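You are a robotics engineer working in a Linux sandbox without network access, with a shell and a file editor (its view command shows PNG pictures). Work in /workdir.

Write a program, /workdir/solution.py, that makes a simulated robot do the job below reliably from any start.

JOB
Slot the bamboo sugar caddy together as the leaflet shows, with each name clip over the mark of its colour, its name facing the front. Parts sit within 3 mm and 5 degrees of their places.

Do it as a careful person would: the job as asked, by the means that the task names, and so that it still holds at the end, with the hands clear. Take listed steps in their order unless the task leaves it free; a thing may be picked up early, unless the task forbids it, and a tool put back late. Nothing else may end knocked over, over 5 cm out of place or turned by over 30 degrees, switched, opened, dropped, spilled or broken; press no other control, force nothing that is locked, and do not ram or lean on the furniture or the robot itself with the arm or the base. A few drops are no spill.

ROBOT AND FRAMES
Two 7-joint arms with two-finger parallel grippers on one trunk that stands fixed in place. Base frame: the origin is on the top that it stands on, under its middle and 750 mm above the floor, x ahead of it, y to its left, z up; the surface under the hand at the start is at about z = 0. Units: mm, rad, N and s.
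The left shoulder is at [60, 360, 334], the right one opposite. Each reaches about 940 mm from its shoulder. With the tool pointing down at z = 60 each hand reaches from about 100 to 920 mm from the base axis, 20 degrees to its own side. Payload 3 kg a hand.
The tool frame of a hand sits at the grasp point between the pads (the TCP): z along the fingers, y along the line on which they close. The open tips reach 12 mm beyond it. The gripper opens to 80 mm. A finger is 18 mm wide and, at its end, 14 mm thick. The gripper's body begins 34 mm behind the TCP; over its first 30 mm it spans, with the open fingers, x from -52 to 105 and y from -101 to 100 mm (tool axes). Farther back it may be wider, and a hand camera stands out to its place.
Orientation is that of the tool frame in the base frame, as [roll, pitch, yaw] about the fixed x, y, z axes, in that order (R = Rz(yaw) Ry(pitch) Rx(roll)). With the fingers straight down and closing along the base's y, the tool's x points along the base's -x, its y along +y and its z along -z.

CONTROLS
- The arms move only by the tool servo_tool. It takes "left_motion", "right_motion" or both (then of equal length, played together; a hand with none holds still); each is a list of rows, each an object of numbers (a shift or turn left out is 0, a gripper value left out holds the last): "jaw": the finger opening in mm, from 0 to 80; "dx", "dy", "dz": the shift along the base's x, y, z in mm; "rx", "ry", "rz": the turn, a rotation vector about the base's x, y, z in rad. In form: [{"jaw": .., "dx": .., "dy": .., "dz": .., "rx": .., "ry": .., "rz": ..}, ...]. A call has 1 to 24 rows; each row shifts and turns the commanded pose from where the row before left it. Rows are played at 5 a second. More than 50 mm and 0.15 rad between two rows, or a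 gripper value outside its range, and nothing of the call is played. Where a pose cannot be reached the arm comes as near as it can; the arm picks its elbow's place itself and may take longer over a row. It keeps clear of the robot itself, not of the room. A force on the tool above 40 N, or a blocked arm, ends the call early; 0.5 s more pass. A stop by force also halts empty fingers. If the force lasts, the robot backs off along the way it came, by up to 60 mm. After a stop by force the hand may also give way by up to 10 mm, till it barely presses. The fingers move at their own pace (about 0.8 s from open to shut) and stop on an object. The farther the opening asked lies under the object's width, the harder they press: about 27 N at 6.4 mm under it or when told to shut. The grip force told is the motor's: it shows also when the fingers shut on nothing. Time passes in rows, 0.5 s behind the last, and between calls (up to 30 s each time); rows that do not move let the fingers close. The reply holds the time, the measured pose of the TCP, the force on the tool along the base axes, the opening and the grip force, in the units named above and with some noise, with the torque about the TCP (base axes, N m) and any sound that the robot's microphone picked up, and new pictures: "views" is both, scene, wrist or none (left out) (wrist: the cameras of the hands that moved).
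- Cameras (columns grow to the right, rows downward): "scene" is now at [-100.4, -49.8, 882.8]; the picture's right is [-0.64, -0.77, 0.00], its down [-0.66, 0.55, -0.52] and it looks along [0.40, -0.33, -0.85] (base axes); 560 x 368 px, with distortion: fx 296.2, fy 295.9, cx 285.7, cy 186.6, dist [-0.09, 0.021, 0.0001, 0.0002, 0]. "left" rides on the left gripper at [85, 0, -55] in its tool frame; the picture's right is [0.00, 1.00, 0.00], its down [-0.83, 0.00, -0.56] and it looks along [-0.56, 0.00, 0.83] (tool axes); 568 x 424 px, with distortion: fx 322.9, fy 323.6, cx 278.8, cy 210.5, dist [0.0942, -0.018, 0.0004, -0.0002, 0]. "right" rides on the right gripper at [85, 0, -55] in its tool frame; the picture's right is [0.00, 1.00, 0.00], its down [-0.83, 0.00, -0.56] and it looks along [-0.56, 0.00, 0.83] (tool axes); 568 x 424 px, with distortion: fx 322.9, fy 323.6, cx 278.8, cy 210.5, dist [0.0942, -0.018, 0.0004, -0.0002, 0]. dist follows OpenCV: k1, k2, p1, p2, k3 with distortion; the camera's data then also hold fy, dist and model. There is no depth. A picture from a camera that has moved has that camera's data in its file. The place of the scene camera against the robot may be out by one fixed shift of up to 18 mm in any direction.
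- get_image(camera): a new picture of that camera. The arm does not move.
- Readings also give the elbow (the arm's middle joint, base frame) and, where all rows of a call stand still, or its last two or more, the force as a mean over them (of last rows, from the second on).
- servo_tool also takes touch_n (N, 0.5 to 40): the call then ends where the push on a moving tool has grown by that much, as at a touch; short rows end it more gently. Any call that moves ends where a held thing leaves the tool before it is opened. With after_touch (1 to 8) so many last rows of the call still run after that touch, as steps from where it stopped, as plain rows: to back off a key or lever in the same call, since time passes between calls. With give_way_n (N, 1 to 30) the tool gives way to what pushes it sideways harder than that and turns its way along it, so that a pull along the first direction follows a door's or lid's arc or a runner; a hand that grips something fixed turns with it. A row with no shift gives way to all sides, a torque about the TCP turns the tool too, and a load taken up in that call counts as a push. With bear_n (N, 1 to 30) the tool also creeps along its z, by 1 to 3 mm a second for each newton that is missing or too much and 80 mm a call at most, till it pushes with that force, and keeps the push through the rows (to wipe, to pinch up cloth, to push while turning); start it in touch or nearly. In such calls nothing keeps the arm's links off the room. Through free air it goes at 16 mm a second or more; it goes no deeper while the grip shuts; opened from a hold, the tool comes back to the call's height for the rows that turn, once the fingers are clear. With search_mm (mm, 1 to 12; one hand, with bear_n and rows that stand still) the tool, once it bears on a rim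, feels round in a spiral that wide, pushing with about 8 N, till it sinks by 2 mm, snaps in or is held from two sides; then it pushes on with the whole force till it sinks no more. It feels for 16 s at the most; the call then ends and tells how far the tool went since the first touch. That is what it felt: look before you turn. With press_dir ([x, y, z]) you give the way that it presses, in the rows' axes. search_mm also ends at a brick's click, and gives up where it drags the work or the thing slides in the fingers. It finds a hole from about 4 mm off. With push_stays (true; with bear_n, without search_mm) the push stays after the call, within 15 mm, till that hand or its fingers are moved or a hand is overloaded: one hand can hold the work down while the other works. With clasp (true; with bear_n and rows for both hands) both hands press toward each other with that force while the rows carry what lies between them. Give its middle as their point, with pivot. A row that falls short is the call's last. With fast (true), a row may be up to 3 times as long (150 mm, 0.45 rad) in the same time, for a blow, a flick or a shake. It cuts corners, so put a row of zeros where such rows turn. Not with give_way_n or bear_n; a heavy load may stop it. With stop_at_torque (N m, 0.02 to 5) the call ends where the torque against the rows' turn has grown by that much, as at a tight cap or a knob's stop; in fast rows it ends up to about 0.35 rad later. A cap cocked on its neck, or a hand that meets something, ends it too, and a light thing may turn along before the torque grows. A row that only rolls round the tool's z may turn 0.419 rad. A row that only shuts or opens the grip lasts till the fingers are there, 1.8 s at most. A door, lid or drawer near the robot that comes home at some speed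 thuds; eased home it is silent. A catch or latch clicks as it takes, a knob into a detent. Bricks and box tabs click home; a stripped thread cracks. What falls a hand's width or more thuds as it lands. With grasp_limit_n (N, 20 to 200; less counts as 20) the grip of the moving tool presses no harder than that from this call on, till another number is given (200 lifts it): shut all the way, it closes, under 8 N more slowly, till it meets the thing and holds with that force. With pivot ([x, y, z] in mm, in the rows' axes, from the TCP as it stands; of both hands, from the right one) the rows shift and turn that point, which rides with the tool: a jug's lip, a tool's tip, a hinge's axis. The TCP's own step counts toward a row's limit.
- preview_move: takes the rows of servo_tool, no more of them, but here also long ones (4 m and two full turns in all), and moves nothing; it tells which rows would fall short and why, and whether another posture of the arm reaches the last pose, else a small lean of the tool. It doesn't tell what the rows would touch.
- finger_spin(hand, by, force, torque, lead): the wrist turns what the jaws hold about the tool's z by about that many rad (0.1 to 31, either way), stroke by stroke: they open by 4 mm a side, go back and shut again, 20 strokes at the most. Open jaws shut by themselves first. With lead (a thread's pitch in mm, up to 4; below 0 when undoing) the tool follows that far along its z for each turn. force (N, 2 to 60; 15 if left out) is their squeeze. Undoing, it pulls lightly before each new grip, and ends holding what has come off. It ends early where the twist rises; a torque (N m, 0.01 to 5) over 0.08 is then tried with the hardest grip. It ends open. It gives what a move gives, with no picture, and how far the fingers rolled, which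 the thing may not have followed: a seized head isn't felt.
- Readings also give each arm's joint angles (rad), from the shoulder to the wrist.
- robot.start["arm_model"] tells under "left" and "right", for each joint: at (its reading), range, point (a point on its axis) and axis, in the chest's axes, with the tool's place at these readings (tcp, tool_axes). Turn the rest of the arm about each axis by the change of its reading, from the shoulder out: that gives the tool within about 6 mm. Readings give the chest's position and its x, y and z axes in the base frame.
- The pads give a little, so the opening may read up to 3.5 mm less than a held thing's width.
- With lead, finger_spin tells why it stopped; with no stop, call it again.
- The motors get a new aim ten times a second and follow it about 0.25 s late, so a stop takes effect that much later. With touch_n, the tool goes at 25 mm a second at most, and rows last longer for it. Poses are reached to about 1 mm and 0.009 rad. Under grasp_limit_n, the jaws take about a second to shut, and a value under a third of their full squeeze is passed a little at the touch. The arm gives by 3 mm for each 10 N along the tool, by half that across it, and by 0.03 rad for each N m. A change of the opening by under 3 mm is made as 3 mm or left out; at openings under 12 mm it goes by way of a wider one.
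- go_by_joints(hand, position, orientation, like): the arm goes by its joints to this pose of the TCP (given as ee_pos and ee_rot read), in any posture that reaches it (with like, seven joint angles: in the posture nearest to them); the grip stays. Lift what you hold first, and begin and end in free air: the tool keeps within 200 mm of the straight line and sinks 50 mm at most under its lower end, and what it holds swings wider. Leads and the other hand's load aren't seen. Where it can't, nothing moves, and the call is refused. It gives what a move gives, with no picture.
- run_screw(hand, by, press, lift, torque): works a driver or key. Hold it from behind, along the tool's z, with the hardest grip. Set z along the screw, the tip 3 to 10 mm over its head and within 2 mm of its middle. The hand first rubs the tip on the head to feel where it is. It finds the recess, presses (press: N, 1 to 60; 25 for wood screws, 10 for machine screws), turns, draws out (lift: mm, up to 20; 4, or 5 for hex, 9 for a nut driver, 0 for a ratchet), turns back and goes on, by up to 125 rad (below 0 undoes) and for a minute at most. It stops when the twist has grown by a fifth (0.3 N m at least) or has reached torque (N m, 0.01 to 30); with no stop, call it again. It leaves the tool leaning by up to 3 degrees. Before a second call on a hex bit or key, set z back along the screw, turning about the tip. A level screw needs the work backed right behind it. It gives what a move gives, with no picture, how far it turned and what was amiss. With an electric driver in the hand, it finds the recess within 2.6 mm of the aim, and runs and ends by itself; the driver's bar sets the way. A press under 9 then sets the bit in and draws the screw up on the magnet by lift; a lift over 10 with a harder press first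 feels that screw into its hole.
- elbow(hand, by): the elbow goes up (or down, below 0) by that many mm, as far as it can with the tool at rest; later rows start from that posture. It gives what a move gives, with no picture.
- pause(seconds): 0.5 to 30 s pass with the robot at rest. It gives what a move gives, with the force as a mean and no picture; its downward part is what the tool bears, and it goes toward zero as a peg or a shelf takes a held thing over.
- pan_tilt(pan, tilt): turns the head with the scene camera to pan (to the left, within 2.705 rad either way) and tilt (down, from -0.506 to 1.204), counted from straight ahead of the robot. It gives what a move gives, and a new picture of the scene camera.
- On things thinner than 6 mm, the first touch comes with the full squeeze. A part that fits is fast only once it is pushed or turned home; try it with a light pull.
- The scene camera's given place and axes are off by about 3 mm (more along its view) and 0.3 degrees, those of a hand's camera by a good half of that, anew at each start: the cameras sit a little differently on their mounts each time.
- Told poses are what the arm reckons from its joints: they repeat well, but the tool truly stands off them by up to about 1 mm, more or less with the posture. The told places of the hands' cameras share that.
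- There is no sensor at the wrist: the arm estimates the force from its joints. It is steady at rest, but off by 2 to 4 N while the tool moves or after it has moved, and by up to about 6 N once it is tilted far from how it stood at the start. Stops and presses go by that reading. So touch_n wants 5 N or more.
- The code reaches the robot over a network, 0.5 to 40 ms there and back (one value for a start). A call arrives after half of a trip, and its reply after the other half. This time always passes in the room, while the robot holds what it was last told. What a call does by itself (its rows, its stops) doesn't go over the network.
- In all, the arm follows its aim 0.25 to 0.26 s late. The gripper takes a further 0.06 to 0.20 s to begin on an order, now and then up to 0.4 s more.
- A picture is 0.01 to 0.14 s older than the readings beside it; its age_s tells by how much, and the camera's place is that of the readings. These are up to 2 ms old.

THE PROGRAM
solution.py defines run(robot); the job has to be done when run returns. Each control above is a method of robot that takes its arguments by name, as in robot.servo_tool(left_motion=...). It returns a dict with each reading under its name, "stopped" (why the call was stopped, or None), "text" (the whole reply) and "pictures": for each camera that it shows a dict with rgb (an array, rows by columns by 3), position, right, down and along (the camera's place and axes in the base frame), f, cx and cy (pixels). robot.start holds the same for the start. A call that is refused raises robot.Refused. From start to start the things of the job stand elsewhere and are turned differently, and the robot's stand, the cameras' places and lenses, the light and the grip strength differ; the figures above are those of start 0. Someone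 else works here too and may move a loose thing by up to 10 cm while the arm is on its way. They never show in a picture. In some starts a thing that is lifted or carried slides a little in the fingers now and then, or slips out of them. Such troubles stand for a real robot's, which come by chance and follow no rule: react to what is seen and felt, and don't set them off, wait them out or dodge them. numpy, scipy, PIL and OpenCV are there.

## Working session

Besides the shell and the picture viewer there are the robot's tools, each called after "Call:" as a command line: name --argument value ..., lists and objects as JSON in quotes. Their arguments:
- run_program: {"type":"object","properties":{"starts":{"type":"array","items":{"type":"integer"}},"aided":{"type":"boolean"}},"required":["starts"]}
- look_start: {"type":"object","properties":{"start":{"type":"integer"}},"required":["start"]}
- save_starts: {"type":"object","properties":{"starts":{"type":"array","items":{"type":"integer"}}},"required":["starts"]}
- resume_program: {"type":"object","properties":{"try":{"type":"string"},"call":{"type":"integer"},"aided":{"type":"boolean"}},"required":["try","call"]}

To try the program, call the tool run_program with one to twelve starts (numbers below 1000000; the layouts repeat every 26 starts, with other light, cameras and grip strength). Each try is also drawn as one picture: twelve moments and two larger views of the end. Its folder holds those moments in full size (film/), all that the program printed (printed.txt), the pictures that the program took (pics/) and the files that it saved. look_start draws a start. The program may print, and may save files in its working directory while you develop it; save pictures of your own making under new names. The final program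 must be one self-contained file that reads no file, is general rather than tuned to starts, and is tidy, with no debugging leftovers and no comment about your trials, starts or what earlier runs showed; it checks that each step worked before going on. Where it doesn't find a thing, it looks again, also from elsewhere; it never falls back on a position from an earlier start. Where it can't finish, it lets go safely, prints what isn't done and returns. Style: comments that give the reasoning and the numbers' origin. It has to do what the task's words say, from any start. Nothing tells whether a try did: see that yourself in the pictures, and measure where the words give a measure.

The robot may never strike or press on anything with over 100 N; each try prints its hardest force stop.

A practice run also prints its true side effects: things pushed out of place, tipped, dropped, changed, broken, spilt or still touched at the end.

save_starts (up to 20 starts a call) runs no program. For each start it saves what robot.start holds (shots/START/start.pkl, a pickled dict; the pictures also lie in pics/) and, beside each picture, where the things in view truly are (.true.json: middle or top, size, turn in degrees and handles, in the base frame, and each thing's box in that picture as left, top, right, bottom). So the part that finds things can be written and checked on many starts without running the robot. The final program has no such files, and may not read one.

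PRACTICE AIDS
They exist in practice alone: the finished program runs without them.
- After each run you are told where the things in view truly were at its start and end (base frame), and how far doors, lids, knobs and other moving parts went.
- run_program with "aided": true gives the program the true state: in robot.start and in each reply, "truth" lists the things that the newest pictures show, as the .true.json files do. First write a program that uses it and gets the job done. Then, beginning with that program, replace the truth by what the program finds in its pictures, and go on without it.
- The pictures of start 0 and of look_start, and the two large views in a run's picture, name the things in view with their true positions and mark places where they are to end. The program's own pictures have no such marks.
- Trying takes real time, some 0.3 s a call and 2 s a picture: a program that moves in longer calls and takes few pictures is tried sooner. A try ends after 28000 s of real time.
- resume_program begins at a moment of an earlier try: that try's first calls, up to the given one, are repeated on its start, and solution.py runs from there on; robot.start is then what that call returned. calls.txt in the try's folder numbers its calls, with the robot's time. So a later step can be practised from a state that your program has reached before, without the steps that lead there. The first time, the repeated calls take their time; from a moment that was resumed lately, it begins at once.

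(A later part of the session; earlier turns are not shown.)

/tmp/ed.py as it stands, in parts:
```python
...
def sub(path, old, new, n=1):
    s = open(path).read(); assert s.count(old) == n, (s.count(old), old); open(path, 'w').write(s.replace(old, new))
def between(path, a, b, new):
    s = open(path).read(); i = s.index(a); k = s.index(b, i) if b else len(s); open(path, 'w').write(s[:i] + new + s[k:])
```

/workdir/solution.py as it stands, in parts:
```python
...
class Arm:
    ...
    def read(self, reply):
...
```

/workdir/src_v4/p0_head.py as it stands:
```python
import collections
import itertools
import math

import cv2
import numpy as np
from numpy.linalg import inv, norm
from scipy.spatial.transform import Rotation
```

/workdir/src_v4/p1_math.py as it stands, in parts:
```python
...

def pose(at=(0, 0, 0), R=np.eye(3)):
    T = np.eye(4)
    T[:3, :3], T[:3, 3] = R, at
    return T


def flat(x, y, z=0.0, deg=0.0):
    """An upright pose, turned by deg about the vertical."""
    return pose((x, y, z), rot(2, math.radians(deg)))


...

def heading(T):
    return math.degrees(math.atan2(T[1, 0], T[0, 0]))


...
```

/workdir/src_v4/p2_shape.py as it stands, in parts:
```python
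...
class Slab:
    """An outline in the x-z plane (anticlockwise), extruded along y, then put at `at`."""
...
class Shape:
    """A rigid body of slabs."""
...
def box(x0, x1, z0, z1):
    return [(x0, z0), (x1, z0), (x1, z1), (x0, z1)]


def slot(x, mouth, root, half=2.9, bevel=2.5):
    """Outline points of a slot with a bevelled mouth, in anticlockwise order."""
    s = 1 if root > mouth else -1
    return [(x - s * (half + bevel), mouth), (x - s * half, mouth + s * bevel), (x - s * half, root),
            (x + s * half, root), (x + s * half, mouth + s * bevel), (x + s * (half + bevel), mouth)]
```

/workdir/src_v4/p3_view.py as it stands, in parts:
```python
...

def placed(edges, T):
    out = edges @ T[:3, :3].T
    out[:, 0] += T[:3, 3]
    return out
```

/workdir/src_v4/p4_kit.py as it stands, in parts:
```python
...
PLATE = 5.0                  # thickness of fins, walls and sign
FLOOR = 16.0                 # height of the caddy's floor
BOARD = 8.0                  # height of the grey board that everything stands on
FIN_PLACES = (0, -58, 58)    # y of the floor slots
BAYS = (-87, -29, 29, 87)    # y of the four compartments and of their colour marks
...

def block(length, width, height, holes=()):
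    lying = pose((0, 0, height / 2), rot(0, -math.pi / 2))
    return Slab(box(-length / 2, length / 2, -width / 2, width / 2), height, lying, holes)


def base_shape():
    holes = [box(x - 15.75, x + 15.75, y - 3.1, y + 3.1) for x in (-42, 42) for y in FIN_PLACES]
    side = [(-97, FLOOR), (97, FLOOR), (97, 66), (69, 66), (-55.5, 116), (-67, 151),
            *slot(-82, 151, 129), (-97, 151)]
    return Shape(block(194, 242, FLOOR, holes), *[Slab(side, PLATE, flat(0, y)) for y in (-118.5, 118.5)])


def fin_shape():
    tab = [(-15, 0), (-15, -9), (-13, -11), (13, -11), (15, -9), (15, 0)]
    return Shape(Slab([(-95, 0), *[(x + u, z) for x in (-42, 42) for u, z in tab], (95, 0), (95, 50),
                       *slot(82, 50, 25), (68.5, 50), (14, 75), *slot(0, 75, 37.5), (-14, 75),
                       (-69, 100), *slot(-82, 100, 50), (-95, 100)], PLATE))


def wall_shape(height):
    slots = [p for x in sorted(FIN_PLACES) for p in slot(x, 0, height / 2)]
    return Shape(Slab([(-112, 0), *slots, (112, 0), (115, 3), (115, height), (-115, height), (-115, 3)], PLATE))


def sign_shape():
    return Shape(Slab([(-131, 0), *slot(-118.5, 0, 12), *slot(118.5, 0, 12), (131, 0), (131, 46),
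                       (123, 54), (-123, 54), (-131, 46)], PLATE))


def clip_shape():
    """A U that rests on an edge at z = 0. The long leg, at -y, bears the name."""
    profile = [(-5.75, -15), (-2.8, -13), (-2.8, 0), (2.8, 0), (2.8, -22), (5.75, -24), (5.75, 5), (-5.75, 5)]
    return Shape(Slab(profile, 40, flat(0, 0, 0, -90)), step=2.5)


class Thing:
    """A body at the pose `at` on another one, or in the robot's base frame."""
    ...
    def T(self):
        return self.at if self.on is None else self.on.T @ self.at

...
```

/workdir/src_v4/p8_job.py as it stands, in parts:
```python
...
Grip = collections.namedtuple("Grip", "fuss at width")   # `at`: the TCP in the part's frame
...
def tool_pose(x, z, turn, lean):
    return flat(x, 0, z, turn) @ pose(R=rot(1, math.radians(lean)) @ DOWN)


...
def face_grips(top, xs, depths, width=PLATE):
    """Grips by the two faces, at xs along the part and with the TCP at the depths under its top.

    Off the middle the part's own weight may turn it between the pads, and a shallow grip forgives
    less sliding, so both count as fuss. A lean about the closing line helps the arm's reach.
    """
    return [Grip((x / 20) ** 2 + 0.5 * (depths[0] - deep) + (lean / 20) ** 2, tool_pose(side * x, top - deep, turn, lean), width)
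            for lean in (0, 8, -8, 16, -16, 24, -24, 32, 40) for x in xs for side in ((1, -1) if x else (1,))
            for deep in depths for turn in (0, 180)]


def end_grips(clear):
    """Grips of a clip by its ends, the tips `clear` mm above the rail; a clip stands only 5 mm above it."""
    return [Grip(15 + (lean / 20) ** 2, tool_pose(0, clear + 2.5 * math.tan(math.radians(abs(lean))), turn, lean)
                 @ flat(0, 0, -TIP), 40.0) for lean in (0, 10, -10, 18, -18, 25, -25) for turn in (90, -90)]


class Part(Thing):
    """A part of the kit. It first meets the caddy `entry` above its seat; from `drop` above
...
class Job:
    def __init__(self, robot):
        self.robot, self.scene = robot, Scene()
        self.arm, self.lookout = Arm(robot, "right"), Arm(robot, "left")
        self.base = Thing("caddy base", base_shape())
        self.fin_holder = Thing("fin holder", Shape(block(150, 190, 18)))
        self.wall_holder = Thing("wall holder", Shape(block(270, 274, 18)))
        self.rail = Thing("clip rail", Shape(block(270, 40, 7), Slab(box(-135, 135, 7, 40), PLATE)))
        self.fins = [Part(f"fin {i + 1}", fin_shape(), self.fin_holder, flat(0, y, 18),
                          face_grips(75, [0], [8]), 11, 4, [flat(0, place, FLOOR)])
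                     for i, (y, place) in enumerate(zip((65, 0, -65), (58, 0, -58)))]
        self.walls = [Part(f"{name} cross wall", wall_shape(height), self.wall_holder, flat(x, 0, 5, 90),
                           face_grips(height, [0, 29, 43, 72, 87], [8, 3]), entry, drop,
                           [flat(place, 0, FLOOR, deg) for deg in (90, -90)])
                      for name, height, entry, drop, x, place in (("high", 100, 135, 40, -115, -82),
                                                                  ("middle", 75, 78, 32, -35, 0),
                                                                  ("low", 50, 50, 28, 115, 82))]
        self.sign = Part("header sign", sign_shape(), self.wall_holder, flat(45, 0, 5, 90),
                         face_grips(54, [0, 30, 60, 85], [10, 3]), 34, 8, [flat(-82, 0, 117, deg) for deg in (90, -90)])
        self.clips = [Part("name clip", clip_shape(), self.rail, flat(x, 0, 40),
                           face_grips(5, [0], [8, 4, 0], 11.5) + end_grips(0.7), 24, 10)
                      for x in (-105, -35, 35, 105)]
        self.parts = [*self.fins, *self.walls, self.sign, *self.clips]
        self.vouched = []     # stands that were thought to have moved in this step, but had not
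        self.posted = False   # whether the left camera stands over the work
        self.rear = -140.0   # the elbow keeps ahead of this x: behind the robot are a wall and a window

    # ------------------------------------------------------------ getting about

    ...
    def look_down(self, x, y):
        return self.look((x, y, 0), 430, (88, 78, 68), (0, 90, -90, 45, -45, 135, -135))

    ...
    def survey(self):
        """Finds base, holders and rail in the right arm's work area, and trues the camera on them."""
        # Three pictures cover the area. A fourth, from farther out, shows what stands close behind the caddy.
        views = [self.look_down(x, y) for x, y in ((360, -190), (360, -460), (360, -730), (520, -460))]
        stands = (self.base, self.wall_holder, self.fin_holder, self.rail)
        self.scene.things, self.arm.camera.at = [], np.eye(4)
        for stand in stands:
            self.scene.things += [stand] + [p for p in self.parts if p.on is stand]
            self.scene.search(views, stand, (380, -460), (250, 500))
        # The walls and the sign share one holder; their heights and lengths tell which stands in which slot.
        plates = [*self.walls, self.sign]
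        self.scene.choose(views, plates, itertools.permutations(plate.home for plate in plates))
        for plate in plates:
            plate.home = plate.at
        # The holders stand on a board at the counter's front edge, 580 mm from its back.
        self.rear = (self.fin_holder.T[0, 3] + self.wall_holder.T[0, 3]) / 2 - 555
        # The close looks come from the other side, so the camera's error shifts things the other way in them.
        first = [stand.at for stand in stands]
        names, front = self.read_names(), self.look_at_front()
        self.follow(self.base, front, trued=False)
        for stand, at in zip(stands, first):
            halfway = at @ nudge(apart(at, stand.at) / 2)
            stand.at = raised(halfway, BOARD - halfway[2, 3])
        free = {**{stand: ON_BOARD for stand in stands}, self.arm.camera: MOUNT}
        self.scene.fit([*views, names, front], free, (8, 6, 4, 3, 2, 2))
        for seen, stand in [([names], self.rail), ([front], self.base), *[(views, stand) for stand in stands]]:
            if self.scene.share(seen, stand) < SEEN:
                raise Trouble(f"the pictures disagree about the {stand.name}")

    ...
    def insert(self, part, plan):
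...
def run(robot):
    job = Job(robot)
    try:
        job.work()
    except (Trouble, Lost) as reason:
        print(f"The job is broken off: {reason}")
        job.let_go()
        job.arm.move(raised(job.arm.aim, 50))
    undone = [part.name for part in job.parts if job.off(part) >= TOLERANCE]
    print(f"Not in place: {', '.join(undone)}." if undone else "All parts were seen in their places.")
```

```bash
cd /workdir; cat > /tmp/e1.py <<'E'
import sys; sys.path.insert(0,'/tmp')
from ed import *
sub('src/p0_head.py','import collections\n','''"""Slots the bamboo sugar caddy together in the leaflet's order: the three fins, the high, the middle
and the low cross wall, the header sign, and the four name clips, each over the mark of its colour.

Every thing is known as a rigid shape. It is found, and followed from then on, by laying that shape's
edges on the edges in the hand cameras' pictures. The right arm does the work; the left one lends its
camera, which shows from the side how a part hangs in the right hand. Each part is measured before it
is gripped, after it is lifted, over its slots and after it is let go, and a step that fails is redone.

Lengths are in mm, and a pose is a 4 x 4 matrix.
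"""

import collections
''')
sub('src/p1_math.py','''def pose(at=(0, 0, 0), R=np.eye(3)):
''','''def pose(at=(0, 0, 0), R=np.eye(3)):
''')
sub('src/p1_math.py','''def heading(T):
''','''def heading(T):
    """The direction of a pose's x axis, seen from above, in degrees."""
''')
sub('src/p2_shape.py','''    """Outline points of a slot with a bevelled mouth, in anticlockwise order."""''',
 '''    """Outline points, in anticlockwise order, of one of the kit's slots: 5.8 wide, with a bevelled mouth."""''')
sub('src/p3_view.py','''def placed(edges, T):
''','''def placed(edges, T):
    """The edge rows of a body that stands at T."""
''')
sub('src/p4_kit.py','FIN_PLACES = (0, -58, 58) ','FIN_PLACES = (-58, 0, 58) ')
sub('src/p4_kit.py','for x in sorted(FIN_PLACES) for','for x in FIN_PLACES for')
sub('src/p4_kit.py','''def block(length, width, height, holes=()):
''','''def block(length, width, height, holes=()):
    """A slab that lies flat on z = 0."""
''')
sub('src/p4_kit.py','''def base_shape():
''','''def base_shape():
    """The floor with two holes for each fin, and the two stepped sides, slotted at the back for the sign."""
''')
sub('src/p4_kit.py','''def fin_shape():
''','''def fin_shape():
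    """Two tabs below, and above three steps, each slotted half way down for a cross wall."""
''')
sub('src/p4_kit.py','''def wall_shape(height):
''','''def wall_shape(height):
    """Slotted half way up for each fin."""
''')
sub('src/p4_kit.py','''def sign_shape():
''','''def sign_shape():
    """Notched below for the two sides."""
''')
sub('src/p8_job.py','''    return [Grip((x / 20) ** 2 + 0.5 * (depths[0] - deep) + (lean / 20) ** 2, tool_pose(side * x, top - deep, turn, lean), width)
''','''    return [Grip((x / 20) ** 2 + 0.5 * (depths[0] - deep) + (lean / 20) ** 2,
                 tool_pose(side * x, top - deep, turn, lean), width)
''')
between('src/p8_job.py','        self.base = Thing("caddy base"','        self.parts = [*self.fins','''        self.base = Thing("caddy base", base_shape())
        self.fin_holder = Thing("fin holder", Shape(block(150, 190, 18)))
        self.wall_holder = Thing("wall holder", Shape(block(270, 274, 18)))
        self.rail = Thing("clip rail", Shape(block(270, 40, 7), Slab(box(-135, 135, 7, 40), PLATE)))
        # Homes are the holders' slots, measured like the shapes. A fin first meets the caddy with its tabs,
        # a wall and the sign at the top of the sides there, and a clip with its long leg.
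        self.fins = [Part(f"fin {i + 1}", fin_shape(), self.fin_holder, flat(0, y, 18), face_grips(75, [0], [8]),
                          entry=11, drop=4, seats=[flat(0, place, FLOOR)])
                     for i, (y, place) in enumerate(zip((65, 0, -65), FIN_PLACES[::-1]))]
        self.walls = [Part(f"{name} cross wall", wall_shape(height), self.wall_holder, flat(x, 0, 5, 90),
                           face_grips(height, [0, 29, 43, 72, 87], [8, 3]),
                           entry, drop, seats=[flat(place, 0, FLOOR, deg) for deg in (90, -90)])
                      for name, height, entry, drop, x, place in (("high", 100, 135, 40, -115, -82),
                                                                  ("middle", 75, 78, 32, -35, 0),
                                                                  ("low", 50, 50, 28, 115, 82))]
        self.sign = Part("header sign", sign_shape(), self.wall_holder, flat(45, 0, 5, 90),
                         face_grips(54, [0, 30, 60, 85], [10, 3]),
                         entry=34, drop=8, seats=[flat(-82, 0, 117, deg) for deg in (90, -90)])
        self.clips = [Part("name clip", clip_shape(), self.rail, flat(x, 0, 40),
                           face_grips(5, [0], [8, 4, 0], 11.5) + end_grips(0.7), entry=24, drop=10)
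                      for x in (-105, -35, 35, 105)]
''')
sub('src/p8_job.py','''        self.rear = -140.0   # the elbow keeps ahead of this x: behind the robot are a wall and a window
''','''        self.rear = -140.0    # the elbow keeps ahead of this x: behind the robot are a wall and a window
        self.vantages = itertools.cycle([(0, 0), (50, 70), (-40, -60)])   # a failed survey is redone from elsewhere
''')
sub('src/p8_job.py','''        views = [self.look_down(x, y) for x, y in ((360, -190), (360, -460), (360, -730), (520, -460))]
''','''        dx, dy = next(self.vantages)
        views = [self.look_down(x + dx, y + dy) for x, y in ((360, -190), (360, -460), (360, -730), (520, -460))]
''')
sub('src/p8_job.py','''    except (Trouble, Lost) as reason:
        print(f"The job is broken off''','''    except (Trouble, Lost, robot.Refused) as reason:
        print(f"The job is broken off''')
E
python3 /tmp/e1.py
cat > build.py <<'E'
import glob,sys
parts=[open(f).read().strip('\n') for f in sorted(glob.glob('/workdir/src/p*.py'))]
src='\n\n\n'.join(parts)+'\n'
if len(sys.argv)>1 and sys.argv[1]=='dev': src+='\n\n'+open('/workdir/devhook.py').read()
open('/workdir/solution.py','w').write(src)
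E
python3 build.py; awk 'length>120' solution.py; python3 -c "import solution"; grep -n -B3 -A2 '^# -----' solution.py | head -120; grep -n -i -E 'trial|start|run |earlier|seen to|showed' solution.py
```

```text
19-from scipy.spatial.transform import Rotation
20-
21-
22:# ---------------------------------------------------------------- poses
23-
24-def rot(axis, angle):
--
68-    return flat(0, 0, dz) @ T
69-
70-
71:# ---------------------------------------------------------------- shapes
72-
73-class Slab:
--
151-            (x + s * half, root), (x + s * half, mouth + s * bevel), (x + s * (half + bevel), mouth)]
152-
153-
154:# ---------------------------------------------------------------- seeing
155-
156-CELL = 3.0   # mm per cell of the search grid
--
272-    return out
273-
274-
275:# ---------------------------------------------------------------- the kit
276-# The sizes were measured with the hand camera. A part's x runs along it, y through it and
277-# z up. The caddy's x points to its front, and its origin lies under its middle.
--
341-        self.at, self.on = inv(on.T) @ self.T, on
342-
343-
344:# ---------------------------------------------------------------- finding things
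345-# How far a fit may move a thing (one sigma; mm along and rad about the thing's own axes).
346-
--
515-        self.choose(views, [thing], options)
516-
517-
518:# ---------------------------------------------------------------- the arms' reach
519-# Links and ranges are those of robot.start["arm_model"], with every joint turned back to zero.
520-# They are the right arm's; with the same readings the left arm stands as its mirror image.
--
622-    return worst[best], above[norm(above - Q[best], axis=1).argmin()]
623-
624-
625:# ---------------------------------------------------------------- room for the hand
626-# Boxes round the hand, in the tool's axes, as the other hand's camera shows it: low and high corner.
627-
--
680-    return [*ways[np.argmin(lacks)], end]
681-
682-
683:# ---------------------------------------------------------------- driving the arms
684-
685-class Trouble(Exception):
--
759-        return View(self.robot.get_image(camera=self.side)["pictures"][self.side], self.camera, blinds)
760-
761-
762:# ---------------------------------------------------------------- the job
763-
764-Grip = collections.namedtuple("Grip", "fuss at width")   # `at`: the TCP in the part's frame
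387:        A plate's two edges look alike, so a fit that starts a few pixels off may settle on the wrong one.
519:# Links and ranges are those of robot.start["arm_model"], with every joint turned back to zero.
657:def route(start, end, boxes, points, rear):
668:    allowed = np.minimum(np.minimum(room(start), room(end)), 0) - 8
672:        ways += [[(start + end) / 2 + k * out], [start + k * out, end + k * out]]
675:        stops = np.array([start, *way, end])
695:        self.read(robot.start)
918:        """A picture of the target from the easiest of the given directions (degrees), earlier ones preferred.
1310:            raise Trouble("it is not seen to slide home")
1389:        # Nothing stops a clip along its wall, so one that is seen to be 2 mm off is set again.
```

```bash
cd /workdir; python3 build.py dev; df -h /workdir | tail -1
```

```text
/dev/vda        252G  7.2G   75G   9% /
```

Call:
run_program --starts '[52,53,54,56,57,58,59,60,61,62,63,71]'

```text
start 52: the program ran to its end; ended at 618 s after 395 calls; force stops 0; side effects: none; picture: runs/021_start52/film.png
truly, at the start (base frame, mm): caddy base middle [276.0, -513.0, 84.0], turned 88.0 degrees; stepped fin middle [276.0, -848.0, 71.0], turned 178.0 degrees; stepped fin middle [278.0, -784.0, 71.0], turned 178.0 degrees; stepped fin middle [280.0, -719.0, 71.0], turned 178.0 degrees; low cross wall middle [430.0, -228.0, 38.0], turned 88.0 degrees; middle cross wall middle [280.0, -223.0, 51.0], turned 88.0 degrees; high cross wall middle [200.0, -221.0, 63.0], turned 88.0 degrees; header sign middle [360.0, -226.0, 40.0], turned 88.0 degrees; name clip middle [442.0, -503.0, 39.0], turned 88.0 degrees; name clip middle [437.0, -643.0, 39.0], turned 88.0 degrees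; name clip middle [444.0, -433.0, 39.0], turned 88.0 degrees; name clip middle [440.0, -573.0, 39.0], turned 88.0 degrees; clip rail middle [441.0, -538.0, 28.0], turned 88.0 degrees; long grey board middle [306.0, -514.0, 4.0], turned 88.0 degrees; wall holder middle [315.0, -224.0, 17.0], turned 88.0 degrees
truly, at the end (base frame, mm): caddy base middle [275.0, -515.0, 84.0], turned 89.0 degrees; stepped fin middle [274.0, -573.0, 69.0], turned 179.0 degrees; stepped fin middle [276.0, -515.0, 69.0], turned 179.0 degrees; stepped fin middle [277.0, -457.0, 69.0], turned 179.0 degrees; low cross wall middle [358.0, -517.0, 49.0], turned 89.0 degrees; middle cross wall middle [276.0, -515.0, 62.0], turned -91.0 degrees; high cross wall middle [194.0, -513.0, 74.0], turned -91.0 degrees; header sign middle [193.0, -513.0, 152.0], turned -91.0 degrees; name clip middle [356.0, -604.0, 65.0], turned 89.0 degrees; name clip middle [357.0, -546.0, 65.0], turned 89.0 degrees; name clip middle [358.0, -488.0, 65.0], turned 89.0 degrees; name clip middle [360.0, -431.0, 65.0], turned 89.0 degrees; clip rail middle [441.0, -538.0, 28.0], turned 88.0 degrees; long grey board middle [306.0, -514.0, 4.0], turned 88.0 degrees; fin holder middle [278.0, -783.0, 17.0], turned 88.0 degrees; wall holder middle [315.0, -224.0, 17.0], turned 88.0 degrees
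All parts were seen in their places.
calls 395 t 617.9 cpu 107

start 53: the program ran to its end; ended at 587 s after 390 calls; force stops 0; side effects: none; picture: runs/021_start53/film.png
truly, at the start (base frame, mm): caddy base middle [325.0, -464.0, 84.0], turned 91.0 degrees; stepped fin middle [343.0, -799.0, 71.0], turned -179.0 degrees; stepped fin middle [341.0, -734.0, 71.0], turned -179.0 degrees; stepped fin middle [340.0, -669.0, 71.0], turned -179.0 degrees; low cross wall middle [463.0, -171.0, 38.0], turned 91.0 degrees; middle cross wall middle [313.0, -174.0, 51.0], turned 91.0 degrees; high cross wall middle [233.0, -176.0, 63.0], turned 91.0 degrees; header sign middle [393.0, -173.0, 40.0], turned 91.0 degrees; name clip middle [489.0, -445.0, 39.0], turned 91.0 degrees; name clip middle [493.0, -585.0, 39.0], turned 91.0 degrees; name clip middle [488.0, -375.0, 39.0], turned 91.0 degrees; name clip middle [491.0, -515.0, 39.0], turned 91.0 degrees; long grey board middle [355.0, -464.0, 4.0], turned 91.0 degrees; clip rail middle [490.0, -480.0, 28.0], turned 91.0 degrees; fin holder middle [341.0, -734.0, 17.0], turned 91.0 degrees; wall holder middle [348.0, -174.0, 17.0], turned 91.0 degrees
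truly, at the end (base frame, mm): caddy base middle [325.0, -464.0, 84.0], turned 91.0 degrees; stepped fin middle [327.0, -522.0, 69.0], turned -178.0 degrees; stepped fin middle [325.0, -464.0, 69.0], turned -178.0 degrees; stepped fin middle [324.0, -406.0, 69.0], turned -178.0 degrees; low cross wall middle [407.0, -462.0, 49.0], turned 92.0 degrees; middle cross wall middle [326.0, -465.0, 62.0], turned -89.0 degrees; high cross wall middle [243.0, -467.0, 74.0], turned -89.0 degrees; header sign middle [243.0, -467.0, 152.0], turned -89.0 degrees; name clip middle [409.0, -548.0, 65.0], turned 91.0 degrees; name clip middle [407.0, -491.0, 65.0], turned 91.0 degrees; name clip middle [406.0, -434.0, 65.0], turned 92.0 degrees; name clip middle [404.0, -376.0, 65.0], turned 91.0 degrees; clip rail middle [488.0, -480.0, 28.0], turned 91.0 degrees; long grey board middle [355.0, -464.0, 4.0], turned 91.0 degrees; fin holder middle [342.0, -734.0, 17.0], turned 91.0 degrees; wall holder middle [347.0, -174.0, 17.0], turned 91.0 degrees
All parts were seen in their places.
calls 390 t 586.9 cpu 106

start 54: the program ran to its end; ended at 683 s after 429 calls; force stops 0; side effects: none; picture: runs/021_start54/film.png
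truly, at the start (base frame, mm): caddy base middle [361.0, -514.0, 84.0], turned 91.0 degrees; stepped fin middle [374.0, -849.0, 71.0], turned -179.0 degrees; stepped fin middle [373.0, -784.0, 71.0], turned -179.0 degrees; stepped fin middle [373.0, -719.0, 71.0], turned -179.0 degrees; low cross wall middle [503.0, -223.0, 38.0], turned 91.0 degrees; middle cross wall middle [353.0, -225.0, 51.0], turned 91.0 degrees; high cross wall middle [273.0, -225.0, 63.0], turned 91.0 degrees; header sign middle [433.0, -224.0, 40.0], turned 91.0 degrees; name clip middle [526.0, -498.0, 39.0], turned 91.0 degrees; name clip middle [527.0, -638.0, 39.0], turned 91.0 degrees; name clip middle [525.0, -428.0, 39.0], turned 91.0 degrees; name clip middle [526.0, -568.0, 39.0], turned 91.0 degrees; clip rail middle [526.0, -533.0, 28.0], turned 91.0 degrees; long grey board middle [391.0, -514.0, 4.0], turned 91.0 degrees; fin holder middle [373.0, -784.0, 17.0], turned 91.0 degrees; wall holder middle [388.0, -224.0, 17.0], turned 91.0 degrees
truly, at the end (base frame, mm): caddy base middle [391.0, -511.0, 84.0], turned 91.0 degrees; stepped fin middle [391.0, -569.0, 69.0], turned -179.0 degrees; stepped fin middle [391.0, -511.0, 69.0], turned -179.0 degrees; stepped fin middle [390.0, -453.0, 69.0], turned -179.0 degrees; low cross wall middle [473.0, -510.0, 49.0], turned 91.0 degrees; middle cross wall middle [391.0, -511.0, 62.0], turned -89.0 degrees; high cross wall middle [309.0, -512.0, 74.0], turned -89.0 degrees; header sign middle [309.0, -512.0, 152.0], turned -89.0 degrees; name clip middle [474.0, -598.0, 65.0], turned 90.0 degrees; name clip middle [473.0, -540.0, 65.0], turned 91.0 degrees; name clip middle [473.0, -481.0, 65.0], turned 90.0 degrees; name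 clip middle [472.0, -424.0, 65.0], turned 90.0 degrees; clip rail middle [526.0, -533.0, 28.0], turned 90.0 degrees; long grey board middle [391.0, -514.0, 4.0], turned 91.0 degrees; fin holder middle [374.0, -784.0, 17.0], turned 91.0 degrees; wall holder middle [388.0, -224.0, 17.0], turned 91.0 degrees
All parts were seen in their places.
calls 429 t 683.1 cpu 135

start 56: the program ran to its end; ended at 587 s after 388 calls; force stops 0; side effects: none; picture: runs/021_start56/film.png
truly, at the start (base frame, mm): caddy base middle [380.0, -456.0, 84.0], turned 90.0 degrees; stepped fin middle [388.0, -791.0, 71.0], turned 180.0 degrees; stepped fin middle [388.0, -726.0, 71.0], turned 180.0 degrees; stepped fin middle [389.0, -661.0, 71.0], turned 180.0 degrees; low cross wall middle [527.0, -167.0, 38.0], turned 90.0 degrees; middle cross wall middle [377.0, -166.0, 51.0], turned 90.0 degrees; high cross wall middle [297.0, -165.0, 63.0], turned 90.0 degrees; header sign middle [457.0, -167.0, 40.0], turned 90.0 degrees; name clip middle [545.0, -442.0, 39.0], turned 90.0 degrees; name clip middle [544.0, -582.0, 39.0], turned 90.0 degrees; name clip middle [546.0, -372.0, 39.0], turned 90.0 degrees; name clip middle [545.0, -512.0, 39.0], turned 90.0 degrees; wall holder middle [412.0, -166.0, 17.0], turned 90.0 degrees; long grey board middle [410.0, -456.0, 4.0], turned 90.0 degrees; clip rail middle [545.0, -477.0, 28.0], turned 90.0 degrees
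truly, at the end (base frame, mm): caddy base middle [380.0, -456.0, 84.0], turned 90.0 degrees; stepped fin middle [380.0, -514.0, 69.0], turned 180.0 degrees; stepped fin middle [381.0, -456.0, 69.0], turned 180.0 degrees; stepped fin middle [381.0, -398.0, 69.0], turned 180.0 degrees; low cross wall middle [463.0, -456.0, 49.0], turned 90.0 degrees; middle cross wall middle [381.0, -456.0, 62.0], turned -90.0 degrees; high cross wall middle [299.0, -455.0, 74.0], turned -91.0 degrees; header sign middle [299.0, -456.0, 152.0], turned -90.0 degrees; name clip middle [463.0, -544.0, 65.0], turned 90.0 degrees; name clip middle [463.0, -486.0, 65.0], turned 90.0 degrees; name clip middle [463.0, -427.0, 65.0], turned 90.0 degrees; name clip middle [463.0, -370.0, 65.0], turned 90.0 degrees; clip rail middle [546.0, -477.0, 28.0], turned 90.0 degrees; long grey board middle [410.0, -456.0, 4.0], turned 90.0 degrees; fin holder middle [388.0, -725.0, 17.0], turned 89.0 degrees; wall holder middle [413.0, -166.0, 17.0], turned 90.0 degrees
All parts were seen in their places.
calls 388 t 586.6 cpu 99

start 57: the program ran to its end; ended at 601 s after 387 calls; force stops 0; side effects: none; picture: runs/021_start57/film.png
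truly, at the start (base frame, mm): caddy base middle [368.0, -471.0, 84.0], turned 87.0 degrees; stepped fin middle [363.0, -806.0, 71.0], turned 177.0 degrees; stepped fin middle [366.0, -741.0, 71.0], turned 177.0 degrees; stepped fin middle [369.0, -676.0, 71.0], turned 177.0 degrees; low cross wall middle [527.0, -188.0, 38.0], turned 87.0 degrees; middle cross wall middle [377.0, -181.0, 51.0], turned 87.0 degrees; high cross wall middle [297.0, -177.0, 63.0], turned 87.0 degrees; header sign middle [457.0, -185.0, 40.0], turned 87.0 degrees; name clip middle [534.0, -464.0, 39.0], turned 87.0 degrees; name clip middle [527.0, -603.0, 39.0], turned 87.0 degrees; name clip middle [537.0, -394.0, 39.0], turned 87.0 degrees; name clip middle [531.0, -534.0, 39.0], turned 87.0 degrees; leaflet middle [49.0, -717.0, 133.0], turned 78.0 degrees; fin holder middle [366.0, -741.0, 17.0], turned 87.0 degrees; wall holder middle [412.0, -183.0, 17.0], turned 87.0 degrees
truly, at the end (base frame, mm): caddy base middle [368.0, -471.0, 84.0], turned 87.0 degrees; stepped fin middle [366.0, -529.0, 69.0], turned 177.0 degrees; stepped fin middle [369.0, -471.0, 69.0], turned 177.0 degrees; stepped fin middle [371.0, -413.0, 69.0], turned 177.0 degrees; low cross wall middle [451.0, -475.0, 49.0], turned 88.0 degrees; middle cross wall middle [369.0, -471.0, 62.0], turned -93.0 degrees; high cross wall middle [287.0, -467.0, 74.0], turned -93.0 degrees; header sign middle [287.0, -467.0, 152.0], turned -93.0 degrees; name clip middle [447.0, -562.0, 65.0], turned 88.0 degrees; name clip middle [450.0, -504.0, 65.0], turned 88.0 degrees; name clip middle [452.0, -446.0, 65.0], turned 88.0 degrees; name clip middle [454.0, -390.0, 65.0], turned 88.0 degrees; clip rail middle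 [532.0, -499.0, 28.0], turned 87.0 degrees; long grey board middle [398.0, -472.0, 4.0], turned 87.0 degrees; fin holder middle [366.0, -741.0, 17.0], turned 87.0 degrees; wall holder middle [412.0, -183.0, 17.0], turned 87.0 degrees
All parts were seen in their places.
calls 387 t 600.9 cpu 104

start 58: the program ran to its end; ended at 639 s after 413 calls; force stops 0; side effects: none; picture: runs/021_start58/film.png
truly, at the start (base frame, mm): caddy base middle [338.0, -480.0, 84.0], turned 90.0 degrees; stepped fin middle [349.0, -815.0, 71.0], turned -180.0 degrees; stepped fin middle [349.0, -750.0, 71.0], turned -180.0 degrees; stepped fin middle [349.0, -685.0, 71.0], turned -180.0 degrees; low cross wall middle [481.0, -190.0, 38.0], turned 90.0 degrees; middle cross wall middle [331.0, -190.0, 51.0], turned 90.0 degrees; high cross wall middle [251.0, -191.0, 63.0], turned 90.0 degrees; header sign middle [411.0, -190.0, 40.0], turned 90.0 degrees; name clip middle [503.0, -464.0, 39.0], turned 90.0 degrees; name clip middle [503.0, -604.0, 39.0], turned 90.0 degrees; name clip middle [502.0, -394.0, 39.0], turned 90.0 degrees; name clip middle [503.0, -534.0, 39.0], turned 90.0 degrees; clip rail middle [503.0, -499.0, 28.0], turned 90.0 degrees; long grey board middle [368.0, -480.0, 4.0], turned 90.0 degrees; wall holder middle [366.0, -190.0, 17.0], turned 90.0 degrees; fin holder middle [349.0, -750.0, 17.0], turned 90.0 degrees
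truly, at the end (base frame, mm): caddy base middle [338.0, -480.0, 84.0], turned 90.0 degrees; stepped fin middle [338.0, -538.0, 69.0], turned -179.0 degrees; stepped fin middle [338.0, -480.0, 69.0], turned -179.0 degrees; stepped fin middle [338.0, -422.0, 69.0], turned -179.0 degrees; low cross wall middle [420.0, -479.0, 49.0], turned 91.0 degrees; middle cross wall middle [338.0, -480.0, 62.0], turned -90.0 degrees; high cross wall middle [256.0, -481.0, 74.0], turned -90.0 degrees; header sign middle [256.0, -481.0, 152.0], turned -90.0 degrees; name clip middle [421.0, -566.0, 65.0], turned 90.0 degrees; name clip middle [420.0, -509.0, 65.0], turned 90.0 degrees; name clip middle [420.0, -450.0, 65.0], turned 91.0 degrees; name clip middle [419.0, -392.0, 65.0], turned 91.0 degrees; clip rail middle [502.0, -499.0, 28.0], turned 90.0 degrees; long grey board middle [368.0, -480.0, 4.0], turned 90.0 degrees; fin holder middle [349.0, -750.0, 17.0], turned 90.0 degrees; wall holder middle [366.0, -190.0, 17.0], turned 90.0 degrees
All parts were seen in their places.
calls 413 t 638.5 cpu 109

start 59: the program ran to its end; ended at 599 s after 389 calls; force stops 0; side effects: none; picture: runs/021_start59/film.png
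truly, at the start (base frame, mm): caddy base middle [338.0, -501.0, 84.0], turned 92.0 degrees; stepped fin middle [361.0, -836.0, 71.0], turned -178.0 degrees; stepped fin middle [358.0, -771.0, 71.0], turned -178.0 degrees; stepped fin middle [356.0, -706.0, 71.0], turned -178.0 degrees; low cross wall middle [473.0, -206.0, 38.0], turned 92.0 degrees; middle cross wall middle [323.0, -212.0, 51.0], turned 92.0 degrees; high cross wall middle [243.0, -215.0, 63.0], turned 92.0 degrees; header sign middle [403.0, -209.0, 40.0], turned 92.0 degrees; name clip middle [503.0, -480.0, 39.0], turned 92.0 degrees; name clip middle [508.0, -620.0, 39.0], turned 92.0 degrees; name clip middle [500.0, -410.0, 39.0], turned 92.0 degrees; name clip middle [505.0, -550.0, 39.0], turned 92.0 degrees; long grey board middle [368.0, -500.0, 4.0], turned 92.0 degrees; clip rail middle [504.0, -515.0, 28.0], turned 92.0 degrees; wall holder middle [358.0, -210.0, 17.0], turned 92.0 degrees
truly, at the end (base frame, mm): caddy base middle [338.0, -501.0, 84.0], turned 92.0 degrees; stepped fin middle [341.0, -559.0, 69.0], turned -178.0 degrees; stepped fin middle [339.0, -501.0, 69.0], turned -178.0 degrees; stepped fin middle [337.0, -443.0, 69.0], turned -178.0 degrees; low cross wall middle [421.0, -499.0, 49.0], turned 92.0 degrees; middle cross wall middle [339.0, -501.0, 62.0], turned -88.0 degrees; high cross wall middle [257.0, -504.0, 74.0], turned -88.0 degrees; header sign middle [257.0, -504.0, 152.0], turned -88.0 degrees; name clip middle [424.0, -586.0, 65.0], turned 92.0 degrees; name clip middle [422.0, -528.0, 65.0], turned 92.0 degrees; name clip middle [420.0, -470.0, 65.0], turned 92.0 degrees; name clip middle [418.0, -412.0, 65.0], turned 92.0 degrees; clip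 rail middle [505.0, -515.0, 28.0], turned 92.0 degrees; long grey board middle [368.0, -500.0, 4.0], turned 92.0 degrees; fin holder middle [358.0, -771.0, 17.0], turned 92.0 degrees; wall holder middle [358.0, -210.0, 17.0], turned 92.0 degrees
All parts were seen in their places.
calls 389 t 598.7 cpu 104

start 60: the program ran to its end; ended at 582 s after 390 calls; force stops 0; side effects: none; picture: runs/021_start60/film.png
truly, at the start (base frame, mm): caddy base middle [362.0, -487.0, 84.0], turned 89.0 degrees; stepped fin middle [366.0, -823.0, 71.0], turned 179.0 degrees; stepped fin middle [367.0, -758.0, 71.0], turned 179.0 degrees; stepped fin middle [368.0, -693.0, 71.0], turned 179.0 degrees; low cross wall middle [512.0, -200.0, 38.0], turned 89.0 degrees; middle cross wall middle [362.0, -197.0, 51.0], turned 89.0 degrees; high cross wall middle [282.0, -196.0, 63.0], turned 89.0 degrees; header sign middle [442.0, -199.0, 40.0], turned 89.0 degrees; name clip middle [527.0, -475.0, 39.0], turned 89.0 degrees; name clip middle [525.0, -615.0, 39.0], turned 89.0 degrees; name clip middle [528.0, -405.0, 39.0], turned 89.0 degrees; name clip middle [526.0, -545.0, 39.0], turned 89.0 degrees; long grey board middle [392.0, -488.0, 4.0], turned 89.0 degrees; clip rail middle [526.0, -510.0, 28.0], turned 89.0 degrees; wall holder middle [397.0, -198.0, 17.0], turned 89.0 degrees; fin holder middle [367.0, -758.0, 17.0], turned 89.0 degrees
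truly, at the end (base frame, mm): caddy base middle [362.0, -488.0, 84.0], turned 89.0 degrees; stepped fin middle [361.0, -546.0, 69.0], turned 179.0 degrees; stepped fin middle [362.0, -488.0, 69.0], turned 179.0 degrees; stepped fin middle [363.0, -430.0, 69.0], turned 179.0 degrees; low cross wall middle [444.0, -489.0, 49.0], turned 89.0 degrees; middle cross wall middle [362.0, -488.0, 62.0], turned -91.0 degrees; high cross wall middle [280.0, -487.0, 74.0], turned -91.0 degrees; header sign middle [280.0, -487.0, 152.0], turned -91.0 degrees; name clip middle [442.0, -576.0, 65.0], turned 89.0 degrees; name clip middle [443.0, -517.0, 65.0], turned 89.0 degrees; name clip middle [444.0, -460.0, 65.0], turned 89.0 degrees; name clip middle [445.0, -402.0, 65.0], turned 90.0 degrees; clip rail middle [525.0, -510.0, 28.0], turned 89.0 degrees; long grey board middle [392.0, -488.0, 4.0], turned 89.0 degrees; fin holder middle [367.0, -758.0, 17.0], turned 89.0 degrees; wall holder middle [396.0, -198.0, 17.0], turned 89.0 degrees
All parts were seen in their places.
calls 390 t 582.3 cpu 101

start 61: the program ran to its end; ended at 476 s after 311 calls; force stops 0; side effects: none; picture: runs/021_start61/film.png
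truly, at the start (base frame, mm): caddy base middle [331.0, -476.0, 84.0], turned 90.0 degrees; stepped fin middle [340.0, -811.0, 71.0], turned 180.0 degrees; stepped fin middle [340.0, -746.0, 71.0], turned 180.0 degrees; stepped fin middle [340.0, -681.0, 71.0], turned 180.0 degrees; low cross wall middle [477.0, -187.0, 38.0], turned 90.0 degrees; middle cross wall middle [327.0, -186.0, 51.0], turned 90.0 degrees; high cross wall middle [247.0, -186.0, 63.0], turned 90.0 degrees; header sign middle [407.0, -187.0, 40.0], turned 90.0 degrees; name clip middle [496.0, -462.0, 39.0], turned 90.0 degrees; name clip middle [496.0, -602.0, 39.0], turned 90.0 degrees; name clip middle [496.0, -392.0, 39.0], turned 90.0 degrees; name clip middle [496.0, -532.0, 39.0], turned 90.0 degrees; leaflet middle [20.0, -731.0, 133.0], turned 79.0 degrees; fin holder middle [340.0, -746.0, 17.0], turned 90.0 degrees; wall holder middle [362.0, -186.0, 17.0], turned 90.0 degrees; long grey board middle [361.0, -476.0, 4.0], turned 90.0 degrees
truly, at the end (base frame, mm): caddy base middle [331.0, -476.0, 84.0], turned 90.0 degrees; stepped fin middle [331.0, -534.0, 69.0], turned 180.0 degrees; stepped fin middle [331.0, -476.0, 69.0], turned 180.0 degrees; stepped fin middle [331.0, -418.0, 69.0], turned 180.0 degrees; low cross wall middle [413.0, -476.0, 49.0], turned 90.0 degrees; middle cross wall middle [331.0, -476.0, 62.0], turned -90.0 degrees; high cross wall middle [249.0, -476.0, 74.0], turned -90.0 degrees; header sign middle [406.0, -186.0, 40.0], turned 90.0 degrees; name clip middle [496.0, -462.0, 39.0], turned 90.0 degrees; name clip middle [496.0, -602.0, 39.0], turned 90.0 degrees; name clip middle [496.0, -392.0, 39.0], turned 90.0 degrees; name clip middle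 [496.0, -532.0, 39.0], turned 90.0 degrees; wall holder middle [361.0, -187.0, 17.0], turned 90.0 degrees; long grey board middle [361.0, -476.0, 4.0], turned 90.0 degrees; clip rail middle [496.0, -497.0, 28.0], turned 90.0 degrees
The job is broken off: it slips from the fingers
Not in place: header sign, name clip, name clip, name clip, name clip.
calls 311 t 476.2 cpu 90

start 62: the program ran to its end; ended at 631 s after 404 calls; force stops 0; side effects: none; picture: runs/021_start62/film.png
truly, at the start (base frame, mm): caddy base middle [312.0, -463.0, 84.0], turned 90.0 degrees; stepped fin middle [323.0, -798.0, 71.0], turned -180.0 degrees; stepped fin middle [323.0, -733.0, 71.0], turned -180.0 degrees; stepped fin middle [323.0, -668.0, 71.0], turned -180.0 degrees; low cross wall middle [457.0, -173.0, 38.0], turned 90.0 degrees; middle cross wall middle [307.0, -173.0, 51.0], turned 90.0 degrees; high cross wall middle [227.0, -174.0, 63.0], turned 90.0 degrees; header sign middle [387.0, -173.0, 40.0], turned 90.0 degrees; name clip middle [477.0, -448.0, 39.0], turned 90.0 degrees; name clip middle [478.0, -588.0, 39.0], turned 90.0 degrees; name clip middle [477.0, -378.0, 39.0], turned 90.0 degrees; name clip middle [478.0, -518.0, 39.0], turned 90.0 degrees; long grey board middle [342.0, -463.0, 4.0], turned 90.0 degrees; clip rail middle [477.0, -483.0, 28.0], turned 90.0 degrees; fin holder middle [323.0, -733.0, 17.0], turned 90.0 degrees; wall holder middle [342.0, -173.0, 17.0], turned 90.0 degrees
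truly, at the end (base frame, mm): caddy base middle [313.0, -463.0, 84.0], turned 90.0 degrees; stepped fin middle [313.0, -521.0, 69.0], turned -180.0 degrees; stepped fin middle [313.0, -463.0, 69.0], turned -180.0 degrees; stepped fin middle [313.0, -405.0, 69.0], turned -180.0 degrees; low cross wall middle [395.0, -463.0, 49.0], turned 90.0 degrees; middle cross wall middle [313.0, -463.0, 62.0], turned -90.0 degrees; high cross wall middle [231.0, -463.0, 74.0], turned -90.0 degrees; header sign middle [231.0, -464.0, 152.0], turned -90.0 degrees; name clip middle [396.0, -551.0, 65.0], turned 90.0 degrees; name clip middle [395.0, -492.0, 65.0], turned 90.0 degrees; name clip middle [395.0, -435.0, 65.0], turned 90.0 degrees; name clip middle [395.0, -376.0, 65.0], turned 90.0 degrees; clip rail middle [477.0, -483.0, 28.0], turned 90.0 degrees; long grey board middle [342.0, -463.0, 4.0], turned 90.0 degrees; fin holder middle [323.0, -734.0, 17.0], turned 90.0 degrees; wall holder middle [342.0, -173.0, 17.0], turned 90.0 degrees
All parts were seen in their places.
calls 404 t 630.5 cpu 107

start 63: the program ran to its end; ended at 274 s after 161 calls; force stops 0; side effects: none; picture: runs/021_start63/film.png
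truly, at the start (base frame, mm): caddy base middle [325.0, -417.0, 84.0], turned 3.0 degrees; stepped fin middle [332.0, -728.0, 71.0], turned -180.0 degrees; stepped fin middle [332.0, -663.0, 71.0], turned -180.0 degrees; stepped fin middle [331.0, -598.0, 71.0], turned -180.0 degrees; low cross wall middle [464.0, -102.0, 38.0], turned 90.0 degrees; middle cross wall middle [314.0, -103.0, 51.0], turned 90.0 degrees; high cross wall middle [234.0, -103.0, 63.0], turned 90.0 degrees; header sign middle [394.0, -102.0, 40.0], turned 90.0 degrees; name clip middle [485.0, -377.0, 39.0], turned 90.0 degrees; name clip middle [486.0, -517.0, 39.0], turned 90.0 degrees; name clip middle [485.0, -307.0, 39.0], turned 90.0 degrees; name clip middle [486.0, -447.0, 39.0], turned 90.0 degrees; fin holder middle [332.0, -663.0, 17.0], turned 90.0 degrees; clip rail middle [486.0, -412.0, 28.0], turned 90.0 degrees; long grey board middle [350.0, -393.0, 4.0], turned 90.0 degrees; wall holder middle [349.0, -103.0, 17.0], turned 90.0 degrees
truly, at the end (base frame, mm): caddy base middle [325.0, -417.0, 84.0], turned 3.0 degrees; stepped fin middle [267.0, -420.0, 69.0], turned 94.0 degrees; stepped fin middle [325.0, -416.0, 69.0], turned 93.0 degrees; stepped fin middle [383.0, -414.0, 69.0], turned 93.0 degrees; low cross wall middle [464.0, -102.0, 38.0], turned 90.0 degrees; middle cross wall middle [317.0, -103.0, 51.0], turned 90.0 degrees; high cross wall middle [273.0, -103.0, 52.0], turned 90.0 degrees; header sign middle [394.0, -102.0, 40.0], turned 90.0 degrees; name clip middle [485.0, -377.0, 39.0], turned 90.0 degrees; name clip middle [486.0, -517.0, 39.0], turned 90.0 degrees; name clip middle [485.0, -307.0, 39.0], turned 90.0 degrees; name clip middle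 [486.0, -447.0, 39.0], turned 90.0 degrees; wall holder middle [349.0, -102.0, 17.0], turned 90.0 degrees; long grey board middle [350.0, -393.0, 4.0], turned 90.0 degrees
The job is broken off: the high cross wall is neither in its seat nor in its holder
Not in place: high cross wall, middle cross wall, low cross wall, header sign, name clip, name clip, name clip, name clip.
calls 161 t 274.3 cpu 61

start 71: the program ran to its end; ended at 697 s after 444 calls; force stops 0; side effects: none; picture: runs/021_start71/film.png
truly, at the start (base frame, mm): caddy base middle [362.0, -496.0, 84.0], turned -7.0 degrees; stepped fin middle [380.0, -801.0, 71.0], turned 180.0 degrees; stepped fin middle [380.0, -736.0, 71.0], turned 180.0 degrees; stepped fin middle [381.0, -671.0, 71.0], turned 180.0 degrees; low cross wall middle [520.0, -177.0, 38.0], turned 90.0 degrees; middle cross wall middle [370.0, -176.0, 51.0], turned 90.0 degrees; high cross wall middle [290.0, -176.0, 63.0], turned 90.0 degrees; header sign middle [450.0, -177.0, 40.0], turned 90.0 degrees; name clip middle [538.0, -453.0, 39.0], turned 90.0 degrees; name clip middle [537.0, -593.0, 39.0], turned 90.0 degrees; name clip middle [538.0, -383.0, 39.0], turned 90.0 degrees; name clip middle [537.0, -523.0, 39.0], turned 90.0 degrees; long grey board middle [402.0, -466.0, 4.0], turned 90.0 degrees; clip rail middle [537.0, -488.0, 28.0], turned 90.0 degrees; fin holder middle [380.0, -736.0, 17.0], turned 90.0 degrees; wall holder middle [405.0, -176.0, 17.0], turned 90.0 degrees
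truly, at the end (base frame, mm): caddy base middle [362.0, -496.0, 84.0], turned -7.0 degrees; stepped fin middle [305.0, -489.0, 69.0], turned 83.0 degrees; stepped fin middle [362.0, -497.0, 69.0], turned 83.0 degrees; stepped fin middle [420.0, -504.0, 69.0], turned 83.0 degrees; low cross wall middle [353.0, -578.0, 49.0], turned -7.0 degrees; middle cross wall middle [362.0, -496.0, 62.0], turned -7.0 degrees; high cross wall middle [372.0, -415.0, 74.0], turned -7.0 degrees; header sign middle [373.0, -415.0, 152.0], turned -7.0 degrees; name clip middle [266.0, -567.0, 65.0], turned -7.0 degrees; name clip middle [325.0, -575.0, 65.0], turned -7.0 degrees; name clip middle [381.0, -582.0, 65.0], turned -7.0 degrees; name clip middle [439.0, -589.0, 65.0], turned -7.0 degrees; fin holder middle [380.0, -737.0, 17.0], turned 90.0 degrees; long grey board middle [403.0, -467.0, 4.0], turned 90.0 degrees; leaflet middle [41.0, -704.0, 133.0], turned 102.0 degrees; clip rail middle [537.0, -488.0, 28.0], turned 90.0 degrees
All parts were seen in their places.
calls 444 t 697.2 cpu 126
```

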